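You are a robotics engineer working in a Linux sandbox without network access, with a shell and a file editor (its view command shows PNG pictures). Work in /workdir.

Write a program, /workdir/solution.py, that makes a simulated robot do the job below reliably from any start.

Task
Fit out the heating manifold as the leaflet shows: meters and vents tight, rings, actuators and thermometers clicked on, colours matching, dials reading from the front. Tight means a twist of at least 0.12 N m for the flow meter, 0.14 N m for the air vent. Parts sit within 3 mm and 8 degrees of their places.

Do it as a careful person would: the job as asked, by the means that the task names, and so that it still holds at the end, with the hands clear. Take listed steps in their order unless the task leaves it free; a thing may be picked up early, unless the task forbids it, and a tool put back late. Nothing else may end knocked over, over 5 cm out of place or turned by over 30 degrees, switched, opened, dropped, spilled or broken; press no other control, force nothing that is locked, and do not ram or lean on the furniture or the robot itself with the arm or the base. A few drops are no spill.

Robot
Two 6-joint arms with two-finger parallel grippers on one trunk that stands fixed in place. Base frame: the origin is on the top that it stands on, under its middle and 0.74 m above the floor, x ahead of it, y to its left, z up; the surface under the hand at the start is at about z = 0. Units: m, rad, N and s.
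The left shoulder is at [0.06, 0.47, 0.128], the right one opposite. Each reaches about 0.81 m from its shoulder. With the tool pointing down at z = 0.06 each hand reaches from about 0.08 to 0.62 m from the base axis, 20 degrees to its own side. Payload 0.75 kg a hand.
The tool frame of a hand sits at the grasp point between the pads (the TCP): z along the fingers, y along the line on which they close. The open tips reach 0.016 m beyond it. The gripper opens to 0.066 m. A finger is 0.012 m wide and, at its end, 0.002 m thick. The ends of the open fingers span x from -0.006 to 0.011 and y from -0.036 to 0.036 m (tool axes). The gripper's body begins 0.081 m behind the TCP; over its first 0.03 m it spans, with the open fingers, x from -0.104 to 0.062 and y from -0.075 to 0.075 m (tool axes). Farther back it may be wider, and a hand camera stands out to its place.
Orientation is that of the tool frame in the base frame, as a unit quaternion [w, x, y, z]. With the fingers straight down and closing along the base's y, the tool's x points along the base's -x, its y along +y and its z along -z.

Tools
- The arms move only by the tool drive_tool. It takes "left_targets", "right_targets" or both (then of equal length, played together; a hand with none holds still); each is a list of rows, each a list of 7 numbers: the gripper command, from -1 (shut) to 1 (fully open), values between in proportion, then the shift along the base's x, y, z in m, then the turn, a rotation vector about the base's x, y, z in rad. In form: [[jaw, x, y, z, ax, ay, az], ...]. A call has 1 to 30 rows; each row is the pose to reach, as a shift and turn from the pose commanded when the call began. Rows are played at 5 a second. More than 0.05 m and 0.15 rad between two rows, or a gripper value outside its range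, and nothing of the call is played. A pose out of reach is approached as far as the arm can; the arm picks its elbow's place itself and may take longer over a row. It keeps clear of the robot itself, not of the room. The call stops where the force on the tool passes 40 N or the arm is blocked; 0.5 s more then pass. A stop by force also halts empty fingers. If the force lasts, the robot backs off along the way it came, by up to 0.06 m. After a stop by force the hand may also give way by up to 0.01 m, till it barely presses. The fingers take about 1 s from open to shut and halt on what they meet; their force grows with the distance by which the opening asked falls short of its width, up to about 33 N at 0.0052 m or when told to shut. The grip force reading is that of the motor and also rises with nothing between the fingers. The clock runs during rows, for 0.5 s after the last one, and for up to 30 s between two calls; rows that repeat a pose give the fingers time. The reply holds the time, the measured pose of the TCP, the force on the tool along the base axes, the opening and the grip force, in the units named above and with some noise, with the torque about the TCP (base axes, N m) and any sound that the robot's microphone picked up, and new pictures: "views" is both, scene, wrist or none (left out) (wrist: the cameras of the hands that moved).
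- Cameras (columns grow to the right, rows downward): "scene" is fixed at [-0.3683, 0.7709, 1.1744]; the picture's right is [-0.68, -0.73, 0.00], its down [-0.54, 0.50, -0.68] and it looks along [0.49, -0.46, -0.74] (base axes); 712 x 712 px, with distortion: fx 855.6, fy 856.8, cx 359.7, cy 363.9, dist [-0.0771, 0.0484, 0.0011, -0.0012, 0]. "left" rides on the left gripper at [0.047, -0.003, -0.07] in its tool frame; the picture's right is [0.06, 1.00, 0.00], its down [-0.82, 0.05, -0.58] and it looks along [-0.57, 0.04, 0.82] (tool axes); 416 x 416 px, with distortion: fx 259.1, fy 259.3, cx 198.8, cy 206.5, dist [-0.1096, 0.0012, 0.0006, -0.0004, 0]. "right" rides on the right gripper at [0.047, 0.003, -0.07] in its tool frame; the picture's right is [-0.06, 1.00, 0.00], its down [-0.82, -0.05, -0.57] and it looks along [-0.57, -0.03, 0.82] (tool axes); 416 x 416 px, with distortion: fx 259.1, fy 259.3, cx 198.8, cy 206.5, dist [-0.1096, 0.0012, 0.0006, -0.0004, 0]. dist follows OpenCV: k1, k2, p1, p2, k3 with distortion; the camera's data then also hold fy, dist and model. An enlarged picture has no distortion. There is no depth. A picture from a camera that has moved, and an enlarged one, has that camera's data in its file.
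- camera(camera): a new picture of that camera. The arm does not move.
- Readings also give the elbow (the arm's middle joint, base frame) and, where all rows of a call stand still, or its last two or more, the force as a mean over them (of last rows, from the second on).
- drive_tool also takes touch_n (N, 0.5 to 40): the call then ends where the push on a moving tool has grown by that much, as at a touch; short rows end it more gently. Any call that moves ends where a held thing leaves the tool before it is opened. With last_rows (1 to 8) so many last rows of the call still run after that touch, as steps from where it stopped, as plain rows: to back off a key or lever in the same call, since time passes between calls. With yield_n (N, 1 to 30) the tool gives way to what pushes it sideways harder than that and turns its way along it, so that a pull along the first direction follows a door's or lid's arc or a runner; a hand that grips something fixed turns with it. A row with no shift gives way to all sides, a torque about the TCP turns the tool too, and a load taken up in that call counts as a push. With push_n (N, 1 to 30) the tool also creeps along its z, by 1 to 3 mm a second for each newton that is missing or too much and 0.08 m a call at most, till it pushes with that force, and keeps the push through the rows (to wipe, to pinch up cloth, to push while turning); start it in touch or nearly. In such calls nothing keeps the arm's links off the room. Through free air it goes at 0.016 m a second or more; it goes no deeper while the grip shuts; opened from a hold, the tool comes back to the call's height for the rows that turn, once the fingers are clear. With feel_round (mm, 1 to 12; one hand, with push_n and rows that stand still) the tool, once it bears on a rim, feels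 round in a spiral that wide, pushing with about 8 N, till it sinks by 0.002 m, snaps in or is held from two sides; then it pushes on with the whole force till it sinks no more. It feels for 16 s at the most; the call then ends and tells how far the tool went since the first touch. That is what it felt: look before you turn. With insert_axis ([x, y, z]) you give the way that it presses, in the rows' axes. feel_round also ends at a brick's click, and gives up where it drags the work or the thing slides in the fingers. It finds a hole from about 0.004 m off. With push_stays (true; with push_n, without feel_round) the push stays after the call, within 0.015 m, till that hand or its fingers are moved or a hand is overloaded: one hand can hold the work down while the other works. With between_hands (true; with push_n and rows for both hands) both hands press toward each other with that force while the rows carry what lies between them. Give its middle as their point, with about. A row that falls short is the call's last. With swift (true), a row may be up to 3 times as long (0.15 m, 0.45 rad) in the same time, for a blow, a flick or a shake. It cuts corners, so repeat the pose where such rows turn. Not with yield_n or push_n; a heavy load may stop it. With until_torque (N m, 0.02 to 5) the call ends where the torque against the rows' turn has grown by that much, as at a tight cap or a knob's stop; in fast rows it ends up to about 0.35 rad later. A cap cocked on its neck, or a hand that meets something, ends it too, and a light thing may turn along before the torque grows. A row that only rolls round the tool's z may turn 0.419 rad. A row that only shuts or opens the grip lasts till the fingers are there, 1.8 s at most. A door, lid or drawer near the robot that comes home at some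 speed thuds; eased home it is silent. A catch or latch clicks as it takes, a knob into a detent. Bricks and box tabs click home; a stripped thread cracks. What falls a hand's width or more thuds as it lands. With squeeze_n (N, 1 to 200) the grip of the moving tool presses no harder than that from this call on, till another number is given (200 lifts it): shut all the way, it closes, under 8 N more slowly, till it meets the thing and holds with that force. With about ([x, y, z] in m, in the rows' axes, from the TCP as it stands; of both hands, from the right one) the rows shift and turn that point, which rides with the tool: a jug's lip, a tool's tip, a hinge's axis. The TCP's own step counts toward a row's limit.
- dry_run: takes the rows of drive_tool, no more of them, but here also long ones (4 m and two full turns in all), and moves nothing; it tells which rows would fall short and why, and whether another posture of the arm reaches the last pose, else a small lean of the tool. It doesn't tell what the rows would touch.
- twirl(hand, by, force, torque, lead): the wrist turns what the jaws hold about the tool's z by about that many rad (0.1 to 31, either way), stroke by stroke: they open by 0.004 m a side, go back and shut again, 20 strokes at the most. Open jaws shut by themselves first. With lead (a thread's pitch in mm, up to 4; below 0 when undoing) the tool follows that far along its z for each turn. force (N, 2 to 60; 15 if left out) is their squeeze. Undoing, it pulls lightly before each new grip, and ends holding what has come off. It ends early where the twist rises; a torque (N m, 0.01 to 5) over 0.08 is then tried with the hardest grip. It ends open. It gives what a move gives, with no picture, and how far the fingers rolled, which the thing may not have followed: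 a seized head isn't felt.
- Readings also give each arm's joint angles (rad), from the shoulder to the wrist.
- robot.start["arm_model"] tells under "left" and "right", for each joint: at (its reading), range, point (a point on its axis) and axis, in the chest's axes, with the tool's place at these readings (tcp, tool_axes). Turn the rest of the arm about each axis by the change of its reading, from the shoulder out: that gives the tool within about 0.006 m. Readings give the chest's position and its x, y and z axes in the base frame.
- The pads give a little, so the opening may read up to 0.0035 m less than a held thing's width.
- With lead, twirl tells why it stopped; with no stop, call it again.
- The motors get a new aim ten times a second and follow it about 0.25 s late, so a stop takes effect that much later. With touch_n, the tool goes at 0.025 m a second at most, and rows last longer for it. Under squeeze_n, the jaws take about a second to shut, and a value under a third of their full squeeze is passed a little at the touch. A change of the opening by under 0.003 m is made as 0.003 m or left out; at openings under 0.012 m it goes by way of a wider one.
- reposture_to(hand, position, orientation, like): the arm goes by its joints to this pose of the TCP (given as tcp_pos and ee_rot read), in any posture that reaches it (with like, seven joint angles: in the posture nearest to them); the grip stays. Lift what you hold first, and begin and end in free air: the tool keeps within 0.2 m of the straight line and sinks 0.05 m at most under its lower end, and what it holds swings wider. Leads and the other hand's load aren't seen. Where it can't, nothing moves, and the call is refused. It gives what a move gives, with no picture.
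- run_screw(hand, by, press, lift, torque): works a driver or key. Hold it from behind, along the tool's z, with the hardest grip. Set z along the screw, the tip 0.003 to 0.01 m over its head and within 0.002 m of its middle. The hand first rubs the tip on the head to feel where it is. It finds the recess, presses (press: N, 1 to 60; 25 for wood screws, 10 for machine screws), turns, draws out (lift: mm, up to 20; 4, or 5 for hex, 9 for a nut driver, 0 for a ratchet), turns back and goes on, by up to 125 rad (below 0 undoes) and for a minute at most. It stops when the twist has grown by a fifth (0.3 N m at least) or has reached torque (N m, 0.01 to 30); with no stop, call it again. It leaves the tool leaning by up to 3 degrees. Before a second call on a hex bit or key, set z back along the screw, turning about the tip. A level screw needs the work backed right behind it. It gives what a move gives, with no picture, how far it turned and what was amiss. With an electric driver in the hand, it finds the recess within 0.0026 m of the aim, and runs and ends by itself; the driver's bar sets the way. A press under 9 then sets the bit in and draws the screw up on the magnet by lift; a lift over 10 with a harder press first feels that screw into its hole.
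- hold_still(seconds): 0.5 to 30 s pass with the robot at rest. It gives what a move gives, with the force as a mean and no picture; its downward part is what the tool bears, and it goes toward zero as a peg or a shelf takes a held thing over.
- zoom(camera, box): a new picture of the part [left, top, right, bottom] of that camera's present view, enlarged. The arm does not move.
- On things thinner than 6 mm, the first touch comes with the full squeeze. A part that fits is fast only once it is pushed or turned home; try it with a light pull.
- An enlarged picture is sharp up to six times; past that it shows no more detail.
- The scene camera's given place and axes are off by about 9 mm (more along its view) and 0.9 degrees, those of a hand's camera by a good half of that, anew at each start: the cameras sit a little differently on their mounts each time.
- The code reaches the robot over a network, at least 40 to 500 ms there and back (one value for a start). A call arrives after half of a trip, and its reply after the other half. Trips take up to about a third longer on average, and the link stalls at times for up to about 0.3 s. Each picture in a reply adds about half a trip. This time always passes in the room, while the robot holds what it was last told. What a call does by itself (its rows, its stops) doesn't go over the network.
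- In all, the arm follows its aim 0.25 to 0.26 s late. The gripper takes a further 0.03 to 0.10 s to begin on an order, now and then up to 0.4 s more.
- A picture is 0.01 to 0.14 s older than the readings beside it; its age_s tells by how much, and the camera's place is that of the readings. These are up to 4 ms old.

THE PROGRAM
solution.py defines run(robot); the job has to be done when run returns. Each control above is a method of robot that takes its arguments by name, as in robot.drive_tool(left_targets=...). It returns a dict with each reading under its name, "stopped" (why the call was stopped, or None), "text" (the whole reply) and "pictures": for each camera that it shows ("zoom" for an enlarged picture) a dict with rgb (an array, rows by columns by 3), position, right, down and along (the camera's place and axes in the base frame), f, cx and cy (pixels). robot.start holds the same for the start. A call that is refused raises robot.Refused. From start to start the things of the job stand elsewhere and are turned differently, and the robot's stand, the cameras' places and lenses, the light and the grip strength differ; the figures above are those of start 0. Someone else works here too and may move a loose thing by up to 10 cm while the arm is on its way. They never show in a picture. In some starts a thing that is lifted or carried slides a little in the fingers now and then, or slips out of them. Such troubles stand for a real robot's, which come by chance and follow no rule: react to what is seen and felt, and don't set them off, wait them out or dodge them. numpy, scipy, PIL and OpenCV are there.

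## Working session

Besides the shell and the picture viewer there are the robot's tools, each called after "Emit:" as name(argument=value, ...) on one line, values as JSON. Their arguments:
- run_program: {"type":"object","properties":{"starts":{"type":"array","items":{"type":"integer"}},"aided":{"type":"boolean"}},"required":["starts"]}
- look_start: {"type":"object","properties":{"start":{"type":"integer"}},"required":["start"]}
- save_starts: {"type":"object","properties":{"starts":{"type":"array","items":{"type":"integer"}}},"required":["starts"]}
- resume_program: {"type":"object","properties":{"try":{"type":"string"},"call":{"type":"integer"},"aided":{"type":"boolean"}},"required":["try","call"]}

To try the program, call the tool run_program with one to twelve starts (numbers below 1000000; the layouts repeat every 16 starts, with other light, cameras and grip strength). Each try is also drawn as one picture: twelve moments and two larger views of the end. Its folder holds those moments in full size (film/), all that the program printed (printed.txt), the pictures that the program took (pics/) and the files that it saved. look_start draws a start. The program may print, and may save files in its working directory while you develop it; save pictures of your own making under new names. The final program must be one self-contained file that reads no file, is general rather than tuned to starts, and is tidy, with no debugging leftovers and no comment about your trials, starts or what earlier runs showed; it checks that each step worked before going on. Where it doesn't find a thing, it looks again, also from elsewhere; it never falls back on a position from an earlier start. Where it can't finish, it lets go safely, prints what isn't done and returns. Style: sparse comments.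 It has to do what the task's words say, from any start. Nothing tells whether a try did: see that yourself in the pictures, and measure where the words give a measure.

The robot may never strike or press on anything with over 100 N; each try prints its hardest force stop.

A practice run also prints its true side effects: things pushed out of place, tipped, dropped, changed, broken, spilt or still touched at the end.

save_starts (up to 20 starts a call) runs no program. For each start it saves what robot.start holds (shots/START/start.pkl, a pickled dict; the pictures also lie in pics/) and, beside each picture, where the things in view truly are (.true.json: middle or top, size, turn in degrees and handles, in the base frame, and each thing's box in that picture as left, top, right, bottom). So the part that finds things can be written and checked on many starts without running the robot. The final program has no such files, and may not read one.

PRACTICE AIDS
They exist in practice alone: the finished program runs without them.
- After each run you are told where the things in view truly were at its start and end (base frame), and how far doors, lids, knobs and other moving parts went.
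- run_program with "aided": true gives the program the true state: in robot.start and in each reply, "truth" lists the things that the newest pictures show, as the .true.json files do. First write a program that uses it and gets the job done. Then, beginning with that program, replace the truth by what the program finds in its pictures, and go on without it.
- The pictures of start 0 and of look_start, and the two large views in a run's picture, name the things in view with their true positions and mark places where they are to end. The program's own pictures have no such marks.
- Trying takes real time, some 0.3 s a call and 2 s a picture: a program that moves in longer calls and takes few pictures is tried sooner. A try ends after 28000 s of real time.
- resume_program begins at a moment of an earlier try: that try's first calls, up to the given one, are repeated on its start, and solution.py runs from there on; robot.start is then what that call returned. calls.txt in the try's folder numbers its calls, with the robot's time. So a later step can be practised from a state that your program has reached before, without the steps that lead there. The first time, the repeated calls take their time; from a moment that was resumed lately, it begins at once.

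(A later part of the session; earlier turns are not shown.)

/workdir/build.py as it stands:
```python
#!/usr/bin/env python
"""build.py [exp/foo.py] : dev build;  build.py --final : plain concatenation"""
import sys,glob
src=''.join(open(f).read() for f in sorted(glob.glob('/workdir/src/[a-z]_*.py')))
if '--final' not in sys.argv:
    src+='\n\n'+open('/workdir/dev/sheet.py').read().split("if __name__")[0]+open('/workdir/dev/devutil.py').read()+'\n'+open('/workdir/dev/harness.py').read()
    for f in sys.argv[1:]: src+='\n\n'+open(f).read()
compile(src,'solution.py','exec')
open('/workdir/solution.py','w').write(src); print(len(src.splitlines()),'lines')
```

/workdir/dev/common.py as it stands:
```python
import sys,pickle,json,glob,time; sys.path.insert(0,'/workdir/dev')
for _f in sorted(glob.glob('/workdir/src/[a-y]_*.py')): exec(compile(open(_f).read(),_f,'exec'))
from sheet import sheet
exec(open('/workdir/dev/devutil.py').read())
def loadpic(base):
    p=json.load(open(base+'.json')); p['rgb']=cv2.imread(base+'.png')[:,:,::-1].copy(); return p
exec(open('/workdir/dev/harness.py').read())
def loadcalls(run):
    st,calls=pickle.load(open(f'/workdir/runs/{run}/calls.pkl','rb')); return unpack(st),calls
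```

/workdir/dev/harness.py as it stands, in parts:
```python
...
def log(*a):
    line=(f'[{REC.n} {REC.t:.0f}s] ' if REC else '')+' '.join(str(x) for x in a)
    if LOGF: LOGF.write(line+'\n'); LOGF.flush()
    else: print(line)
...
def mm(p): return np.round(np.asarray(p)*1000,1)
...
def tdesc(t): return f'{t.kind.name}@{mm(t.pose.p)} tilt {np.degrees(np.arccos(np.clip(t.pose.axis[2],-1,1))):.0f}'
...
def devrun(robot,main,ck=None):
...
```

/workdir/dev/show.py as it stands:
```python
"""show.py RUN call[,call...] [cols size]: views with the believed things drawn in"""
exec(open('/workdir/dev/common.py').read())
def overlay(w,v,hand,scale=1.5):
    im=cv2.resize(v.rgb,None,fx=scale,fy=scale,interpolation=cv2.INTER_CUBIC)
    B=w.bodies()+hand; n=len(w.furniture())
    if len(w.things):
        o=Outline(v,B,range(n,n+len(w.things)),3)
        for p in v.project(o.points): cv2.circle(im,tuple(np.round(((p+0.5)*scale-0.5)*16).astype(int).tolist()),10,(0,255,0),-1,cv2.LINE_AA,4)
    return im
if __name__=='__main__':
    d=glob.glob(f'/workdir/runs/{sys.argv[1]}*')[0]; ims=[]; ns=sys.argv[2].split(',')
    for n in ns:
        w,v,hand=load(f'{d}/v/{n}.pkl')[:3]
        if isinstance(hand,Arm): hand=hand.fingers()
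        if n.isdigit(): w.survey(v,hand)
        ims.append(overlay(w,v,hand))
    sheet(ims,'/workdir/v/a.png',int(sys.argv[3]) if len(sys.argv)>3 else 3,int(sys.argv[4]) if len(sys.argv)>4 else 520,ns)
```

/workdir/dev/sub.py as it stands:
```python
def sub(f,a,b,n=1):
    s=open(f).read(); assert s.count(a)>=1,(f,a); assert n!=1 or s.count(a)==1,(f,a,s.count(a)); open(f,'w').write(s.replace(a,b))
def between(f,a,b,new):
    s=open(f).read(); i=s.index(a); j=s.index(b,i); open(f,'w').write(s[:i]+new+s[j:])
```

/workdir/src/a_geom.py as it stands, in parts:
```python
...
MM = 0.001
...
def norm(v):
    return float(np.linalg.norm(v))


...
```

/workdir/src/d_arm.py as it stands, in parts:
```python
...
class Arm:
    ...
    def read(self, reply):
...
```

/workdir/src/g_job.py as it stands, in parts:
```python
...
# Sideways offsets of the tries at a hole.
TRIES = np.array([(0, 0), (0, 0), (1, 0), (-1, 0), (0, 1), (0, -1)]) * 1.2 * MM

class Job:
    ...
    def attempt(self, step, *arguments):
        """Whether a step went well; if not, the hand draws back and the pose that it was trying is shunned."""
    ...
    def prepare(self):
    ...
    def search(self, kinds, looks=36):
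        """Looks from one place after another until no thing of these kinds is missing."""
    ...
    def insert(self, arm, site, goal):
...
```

```bash
cd /workdir; export OMP_NUM_THREADS=1 OPENBLAS_NUM_THREADS=1; dev/lg 034_start1001 1010 1060 "permits" 200; cat dev/s1.py; ls runs/034_start1001/v | grep -E "^1[01]" | tr '\n' ' '; dev/lg 034_start1005 1020 1050 permits 300
```

```text
[1013 1516s]    site True 85.3 46/0.73 TRUE[-2.6  1.7 -2.3] tilt 0 z 0.09
[1013 1516s] -- fasten
[1013 1516s] done lock collar for purple
[1013 1516s] ===== lock collar for orange real 1416
[1013 1516s] -- fetch
[1014 1516s] choose lock collar@[285.7 193.1  -0.8] tilt 0 L [286.3 190.7  18.7] yaw 285 tilt 0 q [ 0.88  0.17  2.12 -0.06  0.87 -0.43]
[1019 1534s]    settle 1.8 of 2.0 in 0
[1020 1536s]    settle 0.6 of 1.1 in 0
[1021 1537s]    shut 23.4
[1022 1539s] -- deliver
[1025 1545s]    hold ['184/0.76', '182/0.78'] change [-1.   0.5 -0.  -0.   0.   0. ] slant 0.1 w 23.4 TRUE[4.  3.3 4.8] tilt 0 z 0.024
[1025 1545s]    set down [140.   20.   -0.7] L [141.3  19.5  19.1] yaw 360 tilt 0 q [ 1.41  0.43  1.7  -0.05  1.03  1.41]
[1026 1547s]    settle 1.2 of 1.5 in 0
[1028 1550s]    bear 2 miss [ 0.4  0.4 -0.2] F [0.  4.5 4.7] origin z -0.9
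[1029 1552s]    bear 0 miss [ 0.1 -0.2 -0.1] F [ 0.4 -5.4  2.3] origin z -1.0
[1033 1555s] -- fetch
[1041 1555s] choose lock collar@[140.6  20.2  -0.9] tilt 0 R [140.3  20.2  20. ] yaw 180 tilt 11 q [ 1.36  0.73  1.17  0.19  1.29 -1.8 ]
[1046 1576s]    sight False 0/0.00 cam change [ 0.  -0.1 -0.1  0.   0.   0. ] local [0. 0. 0.]
[1049 1581s]    settle 1.7 of 2.0 in 1
[1051 1584s]    settle 1.0 of 1.1 in 1
[1052 1585s]    shut 23.4
[1053 1587s] -- deliver
[1056 1592s]    hold ['175/0.67', '163/0.60'] change [ 3.6  0.3 -0.7 -0.   0.  -0. ] slant -11.8 w 23.3 TRUE[-3.4  3.8 -3.5] tilt 1 z 0.147
[1056 1592s]    insert [361.9 -91.2  84. ] R [361.4 -87.5 102.5] yaw 105 tilt 12 q [ 0.89  0.48  1.32  0.17  1.23 -0.96]
[1059 1598s]    settle 0.8 of 0.9 in 2
"""s1.py run:call[s|h] ... : plain views with believed things drawn before the survey"""
exec(open('/workdir/dev/show.py').read().split("if __name__")[0])
ims=[];names=[]
for spec in sys.argv[2:]:
    run,n=spec.split(':'); d=load(glob.glob(f'/workdir/runs/{run}/v/{n}.pkl')[0]); w,v,hand=d[:3]
    if isinstance(hand,Arm): hand.held.pose=hand.pose*hand.hold; hand=hand.fingers()
    ims.append(overlay(w,v,hand)); names.append(spec[4:])
sheet(ims,'/workdir/v/a.png',int(sys.argv[1]),500,names)
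100.pkl 1000.pkl 1000h.pkl 1013.pkl 1013s.pkl 1018.pkl 1025.pkl 1025h.pkl 1033.pkl 104.pkl 1046.pkl 1056.pkl 1056h.pkl 106.pkl 109.pkl 11.pkl 1101.pkl 1101h.pkl 113.pkl 1144.pkl 1144h.pkl 115.pkl 1155.pkl 1155s.pkl 1160.pkl 1168.pkl 1168h.pkl 118.pkl 1181.pkl 1181s.pkl 1185.pkl 1193.pkl 1193h.pkl [1020 1232s]    bear 3 miss [ 0.4 -0.1  1.1] F [ 0.2 -1.3  2.4] origin z 69.1
[1021 1233s]    bear 12 miss [-0.   0.1  0.1] F [-0.6 -0.8 12. ] origin z 67.2
[1022 1234s] HEARD snap
[1022 1234s]    bear 22 miss [ 0.3 -0.3  1.1] F [ 2.7 -4.2 26. ] origin z 66.3
[1023 1236s]    bear 0 miss [0.  0.1 0.2] F [-1.2 -0.4 -3.7] origin z 66.5
[1026 1239s]    site True 66.2 236/1.00 TRUE[ 3.   1.2 -0.4] tilt 0 z 0.092
[1026 1239s] -- fasten
[1026 1239s] done yellow actuator on its valve
[1026 1239s] ===== green actuator on its valve real 1272
[1026 1239s] -- fetch
[1026 1239s] choose green actuator@[ 442.8 -174.2    0.1] tilt 0 R [ 443. -174.   46.] yaw 45 tilt 11 q [ 0.71  0.4   1.66 -0.05  0.85 -0.03]
[1030 1249s]    sight False 55/0.79 cam change [0. 0. 0. 0. 0. 0.] local [0. 0. 0.]
[1031 1251s]    settle 1.0 of 2.0 in 0
[1032 1252s]    settle 1.0 of 1.1 in 0
[1033 1253s]    shut 40.7
[1034 1255s] -- deliver
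[1036 1259s]    hold ['285/0.85', '284/0.85'] change [-0.1 -0.1 -0.  -0.  -0.  -0. ] slant -11.4 w 40.7 TRUE[ 9.5 -6.8  2.4] tilt 1 z 0.119
[1036 1259s]    insert [281.5  90.   66. ] R [281.8  90.5 110.5] yaw 60 tilt 11 q [ 1.26  0.86  0.62 -0.11  1.43  0.27]
[1038 1261s]    settle 0.5 of 0.9 in 1
[1040 1264s]    bear 3 miss [ 0.1  0.1 -0.4] F [ -3.9 -12.2  -3. ] origin z 67.6
[1041 1266s]    bear 12 miss [0.1 0.  1.8] F [ 3.2  6.6 17.3] origin z 67.4
[1042 1267s]    bear 22 miss [0.3 0.1 1.9] F [ -2.  -10.5  20.4] origin z 67.3
[1043 1269s] STOPPED: stopped in row 4 (right hand): the force on the tool passed its limit at 40 N (the readings are from after the stop); the commanded pose is now the measured one
[1043 1269s] HEARD snap
[1043 1269s]    bear 30 miss [0.7 0.1 0.9] F [1.4 6.2 2. ] origin z 66.2
[1044 1270s]    bear 0 miss [ 0. -0. -0.] F [-1.5 -3.8 -8.7] origin z 66.2
[1047 1273s]    site True 66.0 208/0.94 TRUE[ 9.6 -6.5  2.5] tilt 0 z 0.092
[1047 1273s] -- fasten
[1047 1273s] done green actuator on its valve
[1047 1273s] ===== orange actuator on its valve real 1305
[1047 1273s] -- fetch
[1047 1273s] choose orange actuator@[ 281.9 -363.4    0.8] tilt 0 R [ 284.1 -362.2   45.3] yaw 30 tilt 0 q [ 0.53 -0.18  2.44 -0.07  0.85  0.07]
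[1049 1277s]    sight False 0/0.00 cam change [-0.   0.1 -0.2  0.   0.   0. ] local [0. 0. 0.]
[1050 1279s]    settle 0.6 of 2.0 in 0
```

```bash
cd /workdir; export OMP_NUM_THREADS=1 OPENBLAS_NUM_THREADS=1; cat dev/show.py | head -40; python dev/s1.py 3 034_start1001:1046 034_start1001:1056h 034_start1001:1056 034_start1001:1101 034_start1001:1144 034_start1001:1000
```

```text
"""show.py RUN call[,call...] [cols size]: views with the believed things drawn in"""
exec(open('/workdir/dev/common.py').read())
def overlay(w,v,hand,scale=1.5):
    im=cv2.resize(v.rgb,None,fx=scale,fy=scale,interpolation=cv2.INTER_CUBIC)
    B=w.bodies()+hand; n=len(w.furniture())
    if len(w.things):
        o=Outline(v,B,range(n,n+len(w.things)),3)
        for p in v.project(o.points): cv2.circle(im,tuple(np.round(((p+0.5)*scale-0.5)*16).astype(int).tolist()),10,(0,255,0),-1,cv2.LINE_AA,4)
    return im
if __name__=='__main__':
    d=glob.glob(f'/workdir/runs/{sys.argv[1]}*')[0]; ims=[]; ns=sys.argv[2].split(',')
    for n in ns:
        w,v,hand=load(f'{d}/v/{n}.pkl')[:3]
        if isinstance(hand,Arm): hand=hand.fingers()
        if n.isdigit(): w.survey(v,hand)
        ims.append(overlay(w,v,hand))
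    sheet(ims,'/workdir/v/a.png',int(sys.argv[3]) if len(sys.argv)>3 else 3,int(sys.argv[4]) if len(sys.argv)>4 else 520,ns)
```

View /workdir/v/a.png

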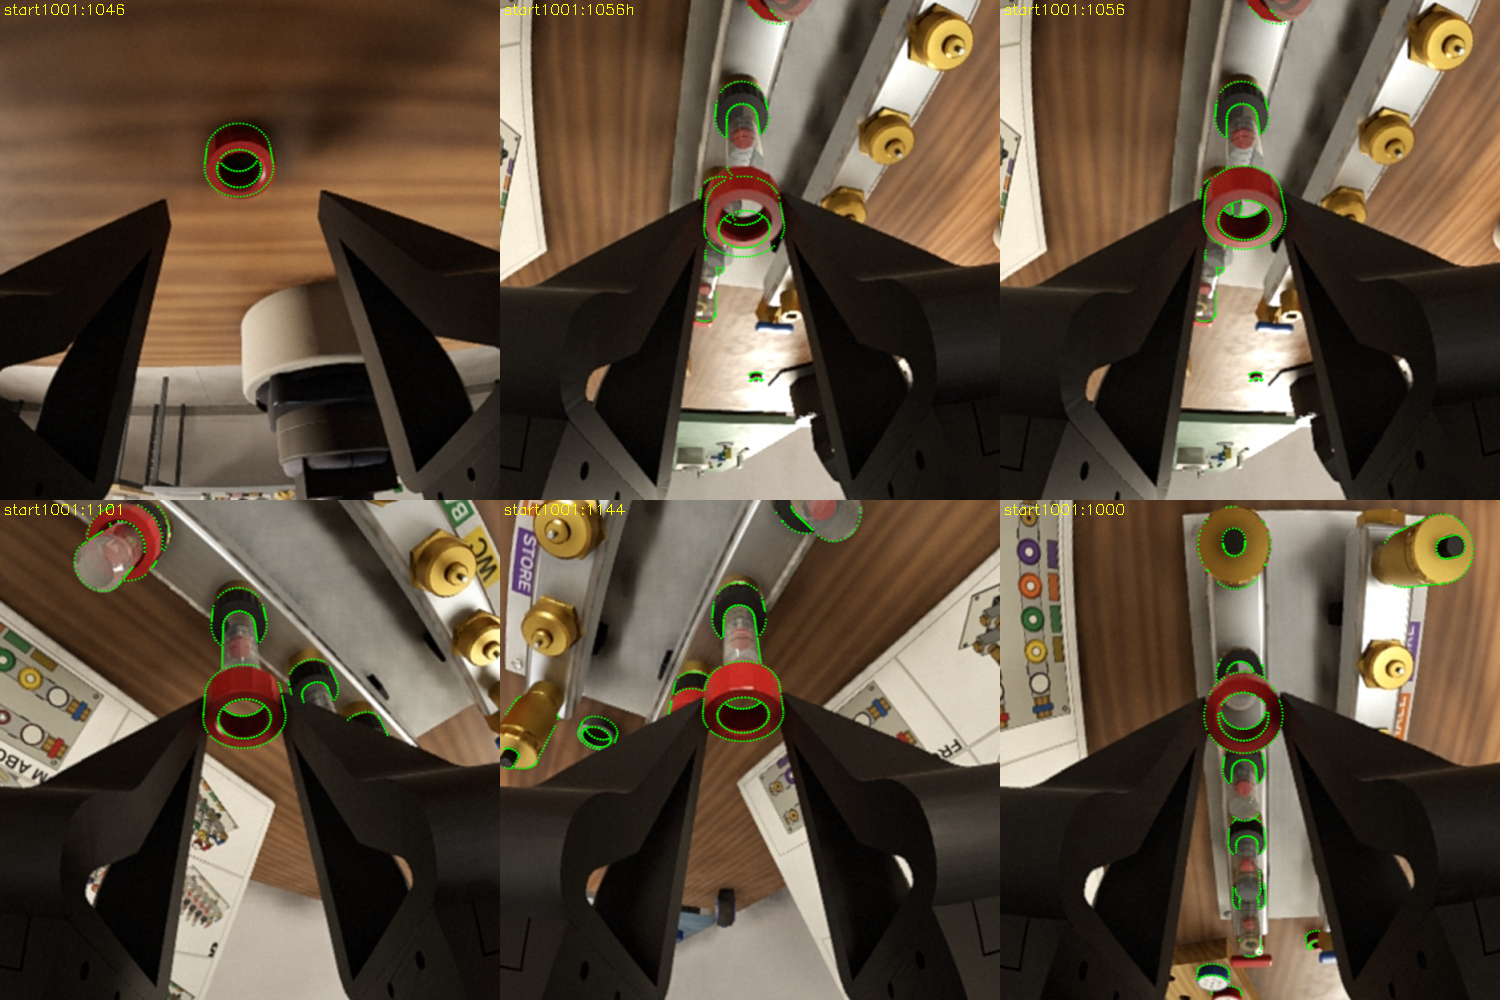

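```bash
cd /workdir; cat > dev/i1.py <<'E'
import glob,re,collections,sys
C=collections.defaultdict(collections.Counter)
for f in sum((glob.glob(f'/workdir/runs/{p}*/log.txt') for p in sys.argv[1:]),[]):
    L=open(f).read().split('\n'); kind=None; n=None
    for l in L:
        if '=====' in l: kind=re.search(r'===== (?:\w+ )?(meter|vent|collar|ring|actuator|thermometer)',l)[1]
        if '   insert' in l: n=0; sl=l
        elif n is not None and 'bear 3 ' in l: n+=1
        elif n is not None and ('PRINT' in l or '   site' in l):
            C[kind][n if 'site' in l else l.split('the ')[-1][-14:]+str(n)]+=1; n=None
for k,c in C.items(): print(k,sorted(c.items(),key=str))
E
python dev/i1.py 034 027 029; dev/lg 034_start1001 1255 1330 "permits|settle" 200
```

```text
meter [(1, 122), (2, 4), (4, 1)]
vent [(1, 60), (2, 3), (3, 1), (4, 1)]
collar [('rim6', 1), ('uck on its way6', 1), (1, 106), (2, 14), (4, 2), (5, 1), (6, 1)]
ring [('rim6', 1), ('uck on its way1', 1), ('uck on its way2', 1), (1, 127), (2, 6)]
actuator [(1, 113), (2, 10)]
thermometer [(1, 66)]
[1257 1936s]    sight False 34/0.92 cam change [-0.  -0.1  0.2  0.   0.   0. ] local [0. 0. 0.]
[1260 1943s]    shut 33.7
[1261 1944s] -- deliver
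[1264 1948s]    hold ['241/0.76', '242/0.79'] change [ 0.7  0.2  0.1 -0.  -0.  -0. ] slant -0.0 w 33.7 TRUE[-3.4  1.   0.6] tilt 0 z 0.097
[1264 1948s]    insert [276.9 -89.9  62. ] R [278.7 -88.2  80.8] yaw 45 tilt 0 q [ 1.1   0.42  1.48 -0.02  1.24  0.36]
[1270 1959s]    bear 3 miss [1.3 1.6 3.5] F [-1.   1.  11.7] origin z 68.5
[1272 1961s]    bear 4 miss [1.3 1.6 4.4] F [ 1.4  0.8 13.8] origin z 68.4
[1272 1961s] PRINT Trying again after: the adapter ring stuck on its way
[1272 1961s] MISHAP w 33.5 R [280.  -86.6  87.2] yaw 45 tilt 1 q [ 1.1   0.42  1.46 -0.02  1.25  0.35]
[1273 1963s]    bear 0 miss [-0.1  0.   0.1] F [1.6 2.5 2.6] origin z 68.5
[1275 1967s] -- deliver
[1278 1970s]    hold ['120/0.36', '241/0.72'] change [ 0.9 -0.  -0.4  0.3  8.  -0. ] slant -8.0 w 33.5 TRUE[-2.9  1.2  0.5] tilt 9 z 0.096
[1278 1970s] -- deliver
[1280 1974s]    hold ['251/0.73', '252/0.73'] change [ 0.1  0.1 -0.1  0.   0.   0. ] slant -8.0 w 33.5 TRUE[-3.2  1.1  0.4] tilt 1 z 0.097
[1280 1974s]    insert [276.9 -89.9  62. ] R [276.9 -89.   80.5] yaw 105 tilt 8 q [ 1.06  0.36  1.59  0.1   1.1  -0.78]
[1283 1980s]    bear 3 miss [ 0.2 -0.5 -2.6] F [-0.6 -0.8  2.9] origin z 62.4
[1285 1984s]    bear 4 miss [ 0.5 -0.  -1.8] F [-0.5  0.5  6.5] origin z 62.2
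[1286 1985s] HEARD snap
[1286 1985s]    bear 12 miss [-0.5 -0.1  0.8] F [ 0.9  1.7 18. ] origin z 61.0
[1287 1987s]    bear 0 miss [-0.1  0.  -0. ] F [-0.2  0.6  1.5] origin z 61.0
[1291 1990s]    site True 63.0 124/0.73 TRUE[-3.2  0.8 -1.4] tilt 0 z 0.068
[1291 1990s] -- fasten
[1291 1990s] done adapter ring for orange
[1291 1990s] ===== adapter ring for purple real 1874
[1291 1990s] -- fetch
[1291 1990s] choose adapter ring@[ 310.7 -376.7   -0.8] tilt 0 R [ 312.8 -375.5   18.7] yaw 30 tilt 0 q [ 0.46  0.01  2.33 -0.01  0.8  -0.02]
[1294 1997s]    sight False 0/0.00 cam change [-0.1  0.2 -0.1  0.   0.   0. ] local [0. 0. 0.]
[1297 2003s]    shut 33.5
[1298 2005s] -- deliver
[1301 2009s]    hold ['158/0.52', '232/0.78'] change [ 0.1  0.2  3.   0.6  0.1 -0. ] slant -0.1 w 33.5 TRUE[-2.6  0.8  0.1] tilt 0 z 0.095
[1301 2009s]    insert [ 276.  -144.9   62. ] R [ 277.  -142.8   83.8] yaw 75 tilt 0 q [ 1.04  0.27  1.7  -0.01  1.17 -0.23]
[1307 2020s]    bear 3 miss [-0.3 -0.3 -2. ] F [1.  1.3 3.5] origin z 63.0
[1309 2022s]    bear 4 miss [ 0.2 -0.  -1.5] F [1.2 3.6 4.9] origin z 62.5
[1310 2024s]    bear 12 miss [0.2 0.2 1.6] F [ 1.   3.6 19.7] origin z 62.1
[1311 2026s] HEARD snap
[1311 2026s]    bear 22 miss [-0.2 -0.2  1. ] F [ 0.   1.3 25.9] origin z 61.1
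[1312 2028s]    bear 0 miss [-0.1  0.1 -0. ] F [3.1 4.7 4.6] origin z 61.1
[1316 2031s]    site True 62.6 108/0.83 TRUE[-2.9  0.9 -1.2] tilt 0 z 0.068
[1316 2031s] -- fasten
[1316 2031s] done adapter ring for purple
[1316 2031s] ===== yellow actuator on its valve real 1915
[1316 2031s] -- fetch
[1317 2031s] choose yellow actuator@[ 141.3 -348.7   -0.1] tilt 0 R [ 142.5 -346.5   44.4] yaw 60 tilt 0 q [ 1.09 -0.42  2.64 -0.02  0.92  0.09]
[1320 2037s]    lose yellow actuator@[ 141.3 -348.7   -0.1] tilt 0
[1320 2037s]    gone yellow actuator@[ 141.3 -348.7   -0.1] tilt 0 view 1320
[1320 2037s]    found yellow actuator@[ 194.5 -383.8    0.4] tilt 0 view 1320 range 0.15
[1320 2037s] PRINT Trying again after: the yellow actuator is not where it was seen
[1320 2037s] MISHAP w 66.0 R [ 142.  -346.4   84. ] yaw 60 tilt 0 q [ 1.1  -0.53  2.56 -0.01  1.11  0.1 ]
[1321 2040s]    bear 0 miss [-0.2 -0.7 -0.4] F [-0.5  2.9 -1.3] 
[1323 2044s] -- fetch
[1325 2044s] choose yellow actuator@[ 194.5 -383.8    0.4] tilt 0 R [ 199.1 -383.8   44.9] yaw 0 tilt 11 q [ 0.58 -0.26  2.53  0.11  1.05  0.55]
[1328 2048s]    sight False 0/0.00 cam change [0. 0. 0. 0. 0. 0.] local [0. 0. 0.]
```

```bash
cd /workdir; python - <<'E'
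import sys; sys.path.insert(0,'/workdir/dev')
from sub import *
sub('src/g_job.py','TRIES = np.array([(0, 0), (0, 0), (1, 0), (-1, 0), (0, 1), (0, -1)]) * 1.2 * MM','TRIES = np.array([(0, 0), (0, 0), (1.5, 0), (-1.2, 0.9), (0.5, -1.4), (0.5, 1.4), (-1.2, -0.9)]) * MM')
E
cat > exp/foot.py <<'E'
def foot(job):
    job.prepare(); w=job.world
    def r(t): return min(norm((t.middle-a.shoulder)[:2]) for a in job.arms)
    t=min([t for t in w.things if t.loose],key=r); log('NEAREST',tdesc(t),mm(r(t)))
    site=next(s for s in w.sites if s.kind is t.kind)
    w.missing=lambda kind: 0
    loose=w.loose; w.loose=lambda kind: [x for x in loose(kind) if kind is not t.kind or r(x)<r(t)+0.004]
    for k in range(12):
        if job.active.held: break
        job.attempt(job.fetch,site)
    SUMMARY.append('held %s after %d'%(bool(job.active.held),k))
    for k in range(3):
        if job.active.held: job.attempt(job.deliver,site,True)
def run(robot): devrun(robot,foot)
E
python build.py exp/foot.py
```

```text
2289 lines
```

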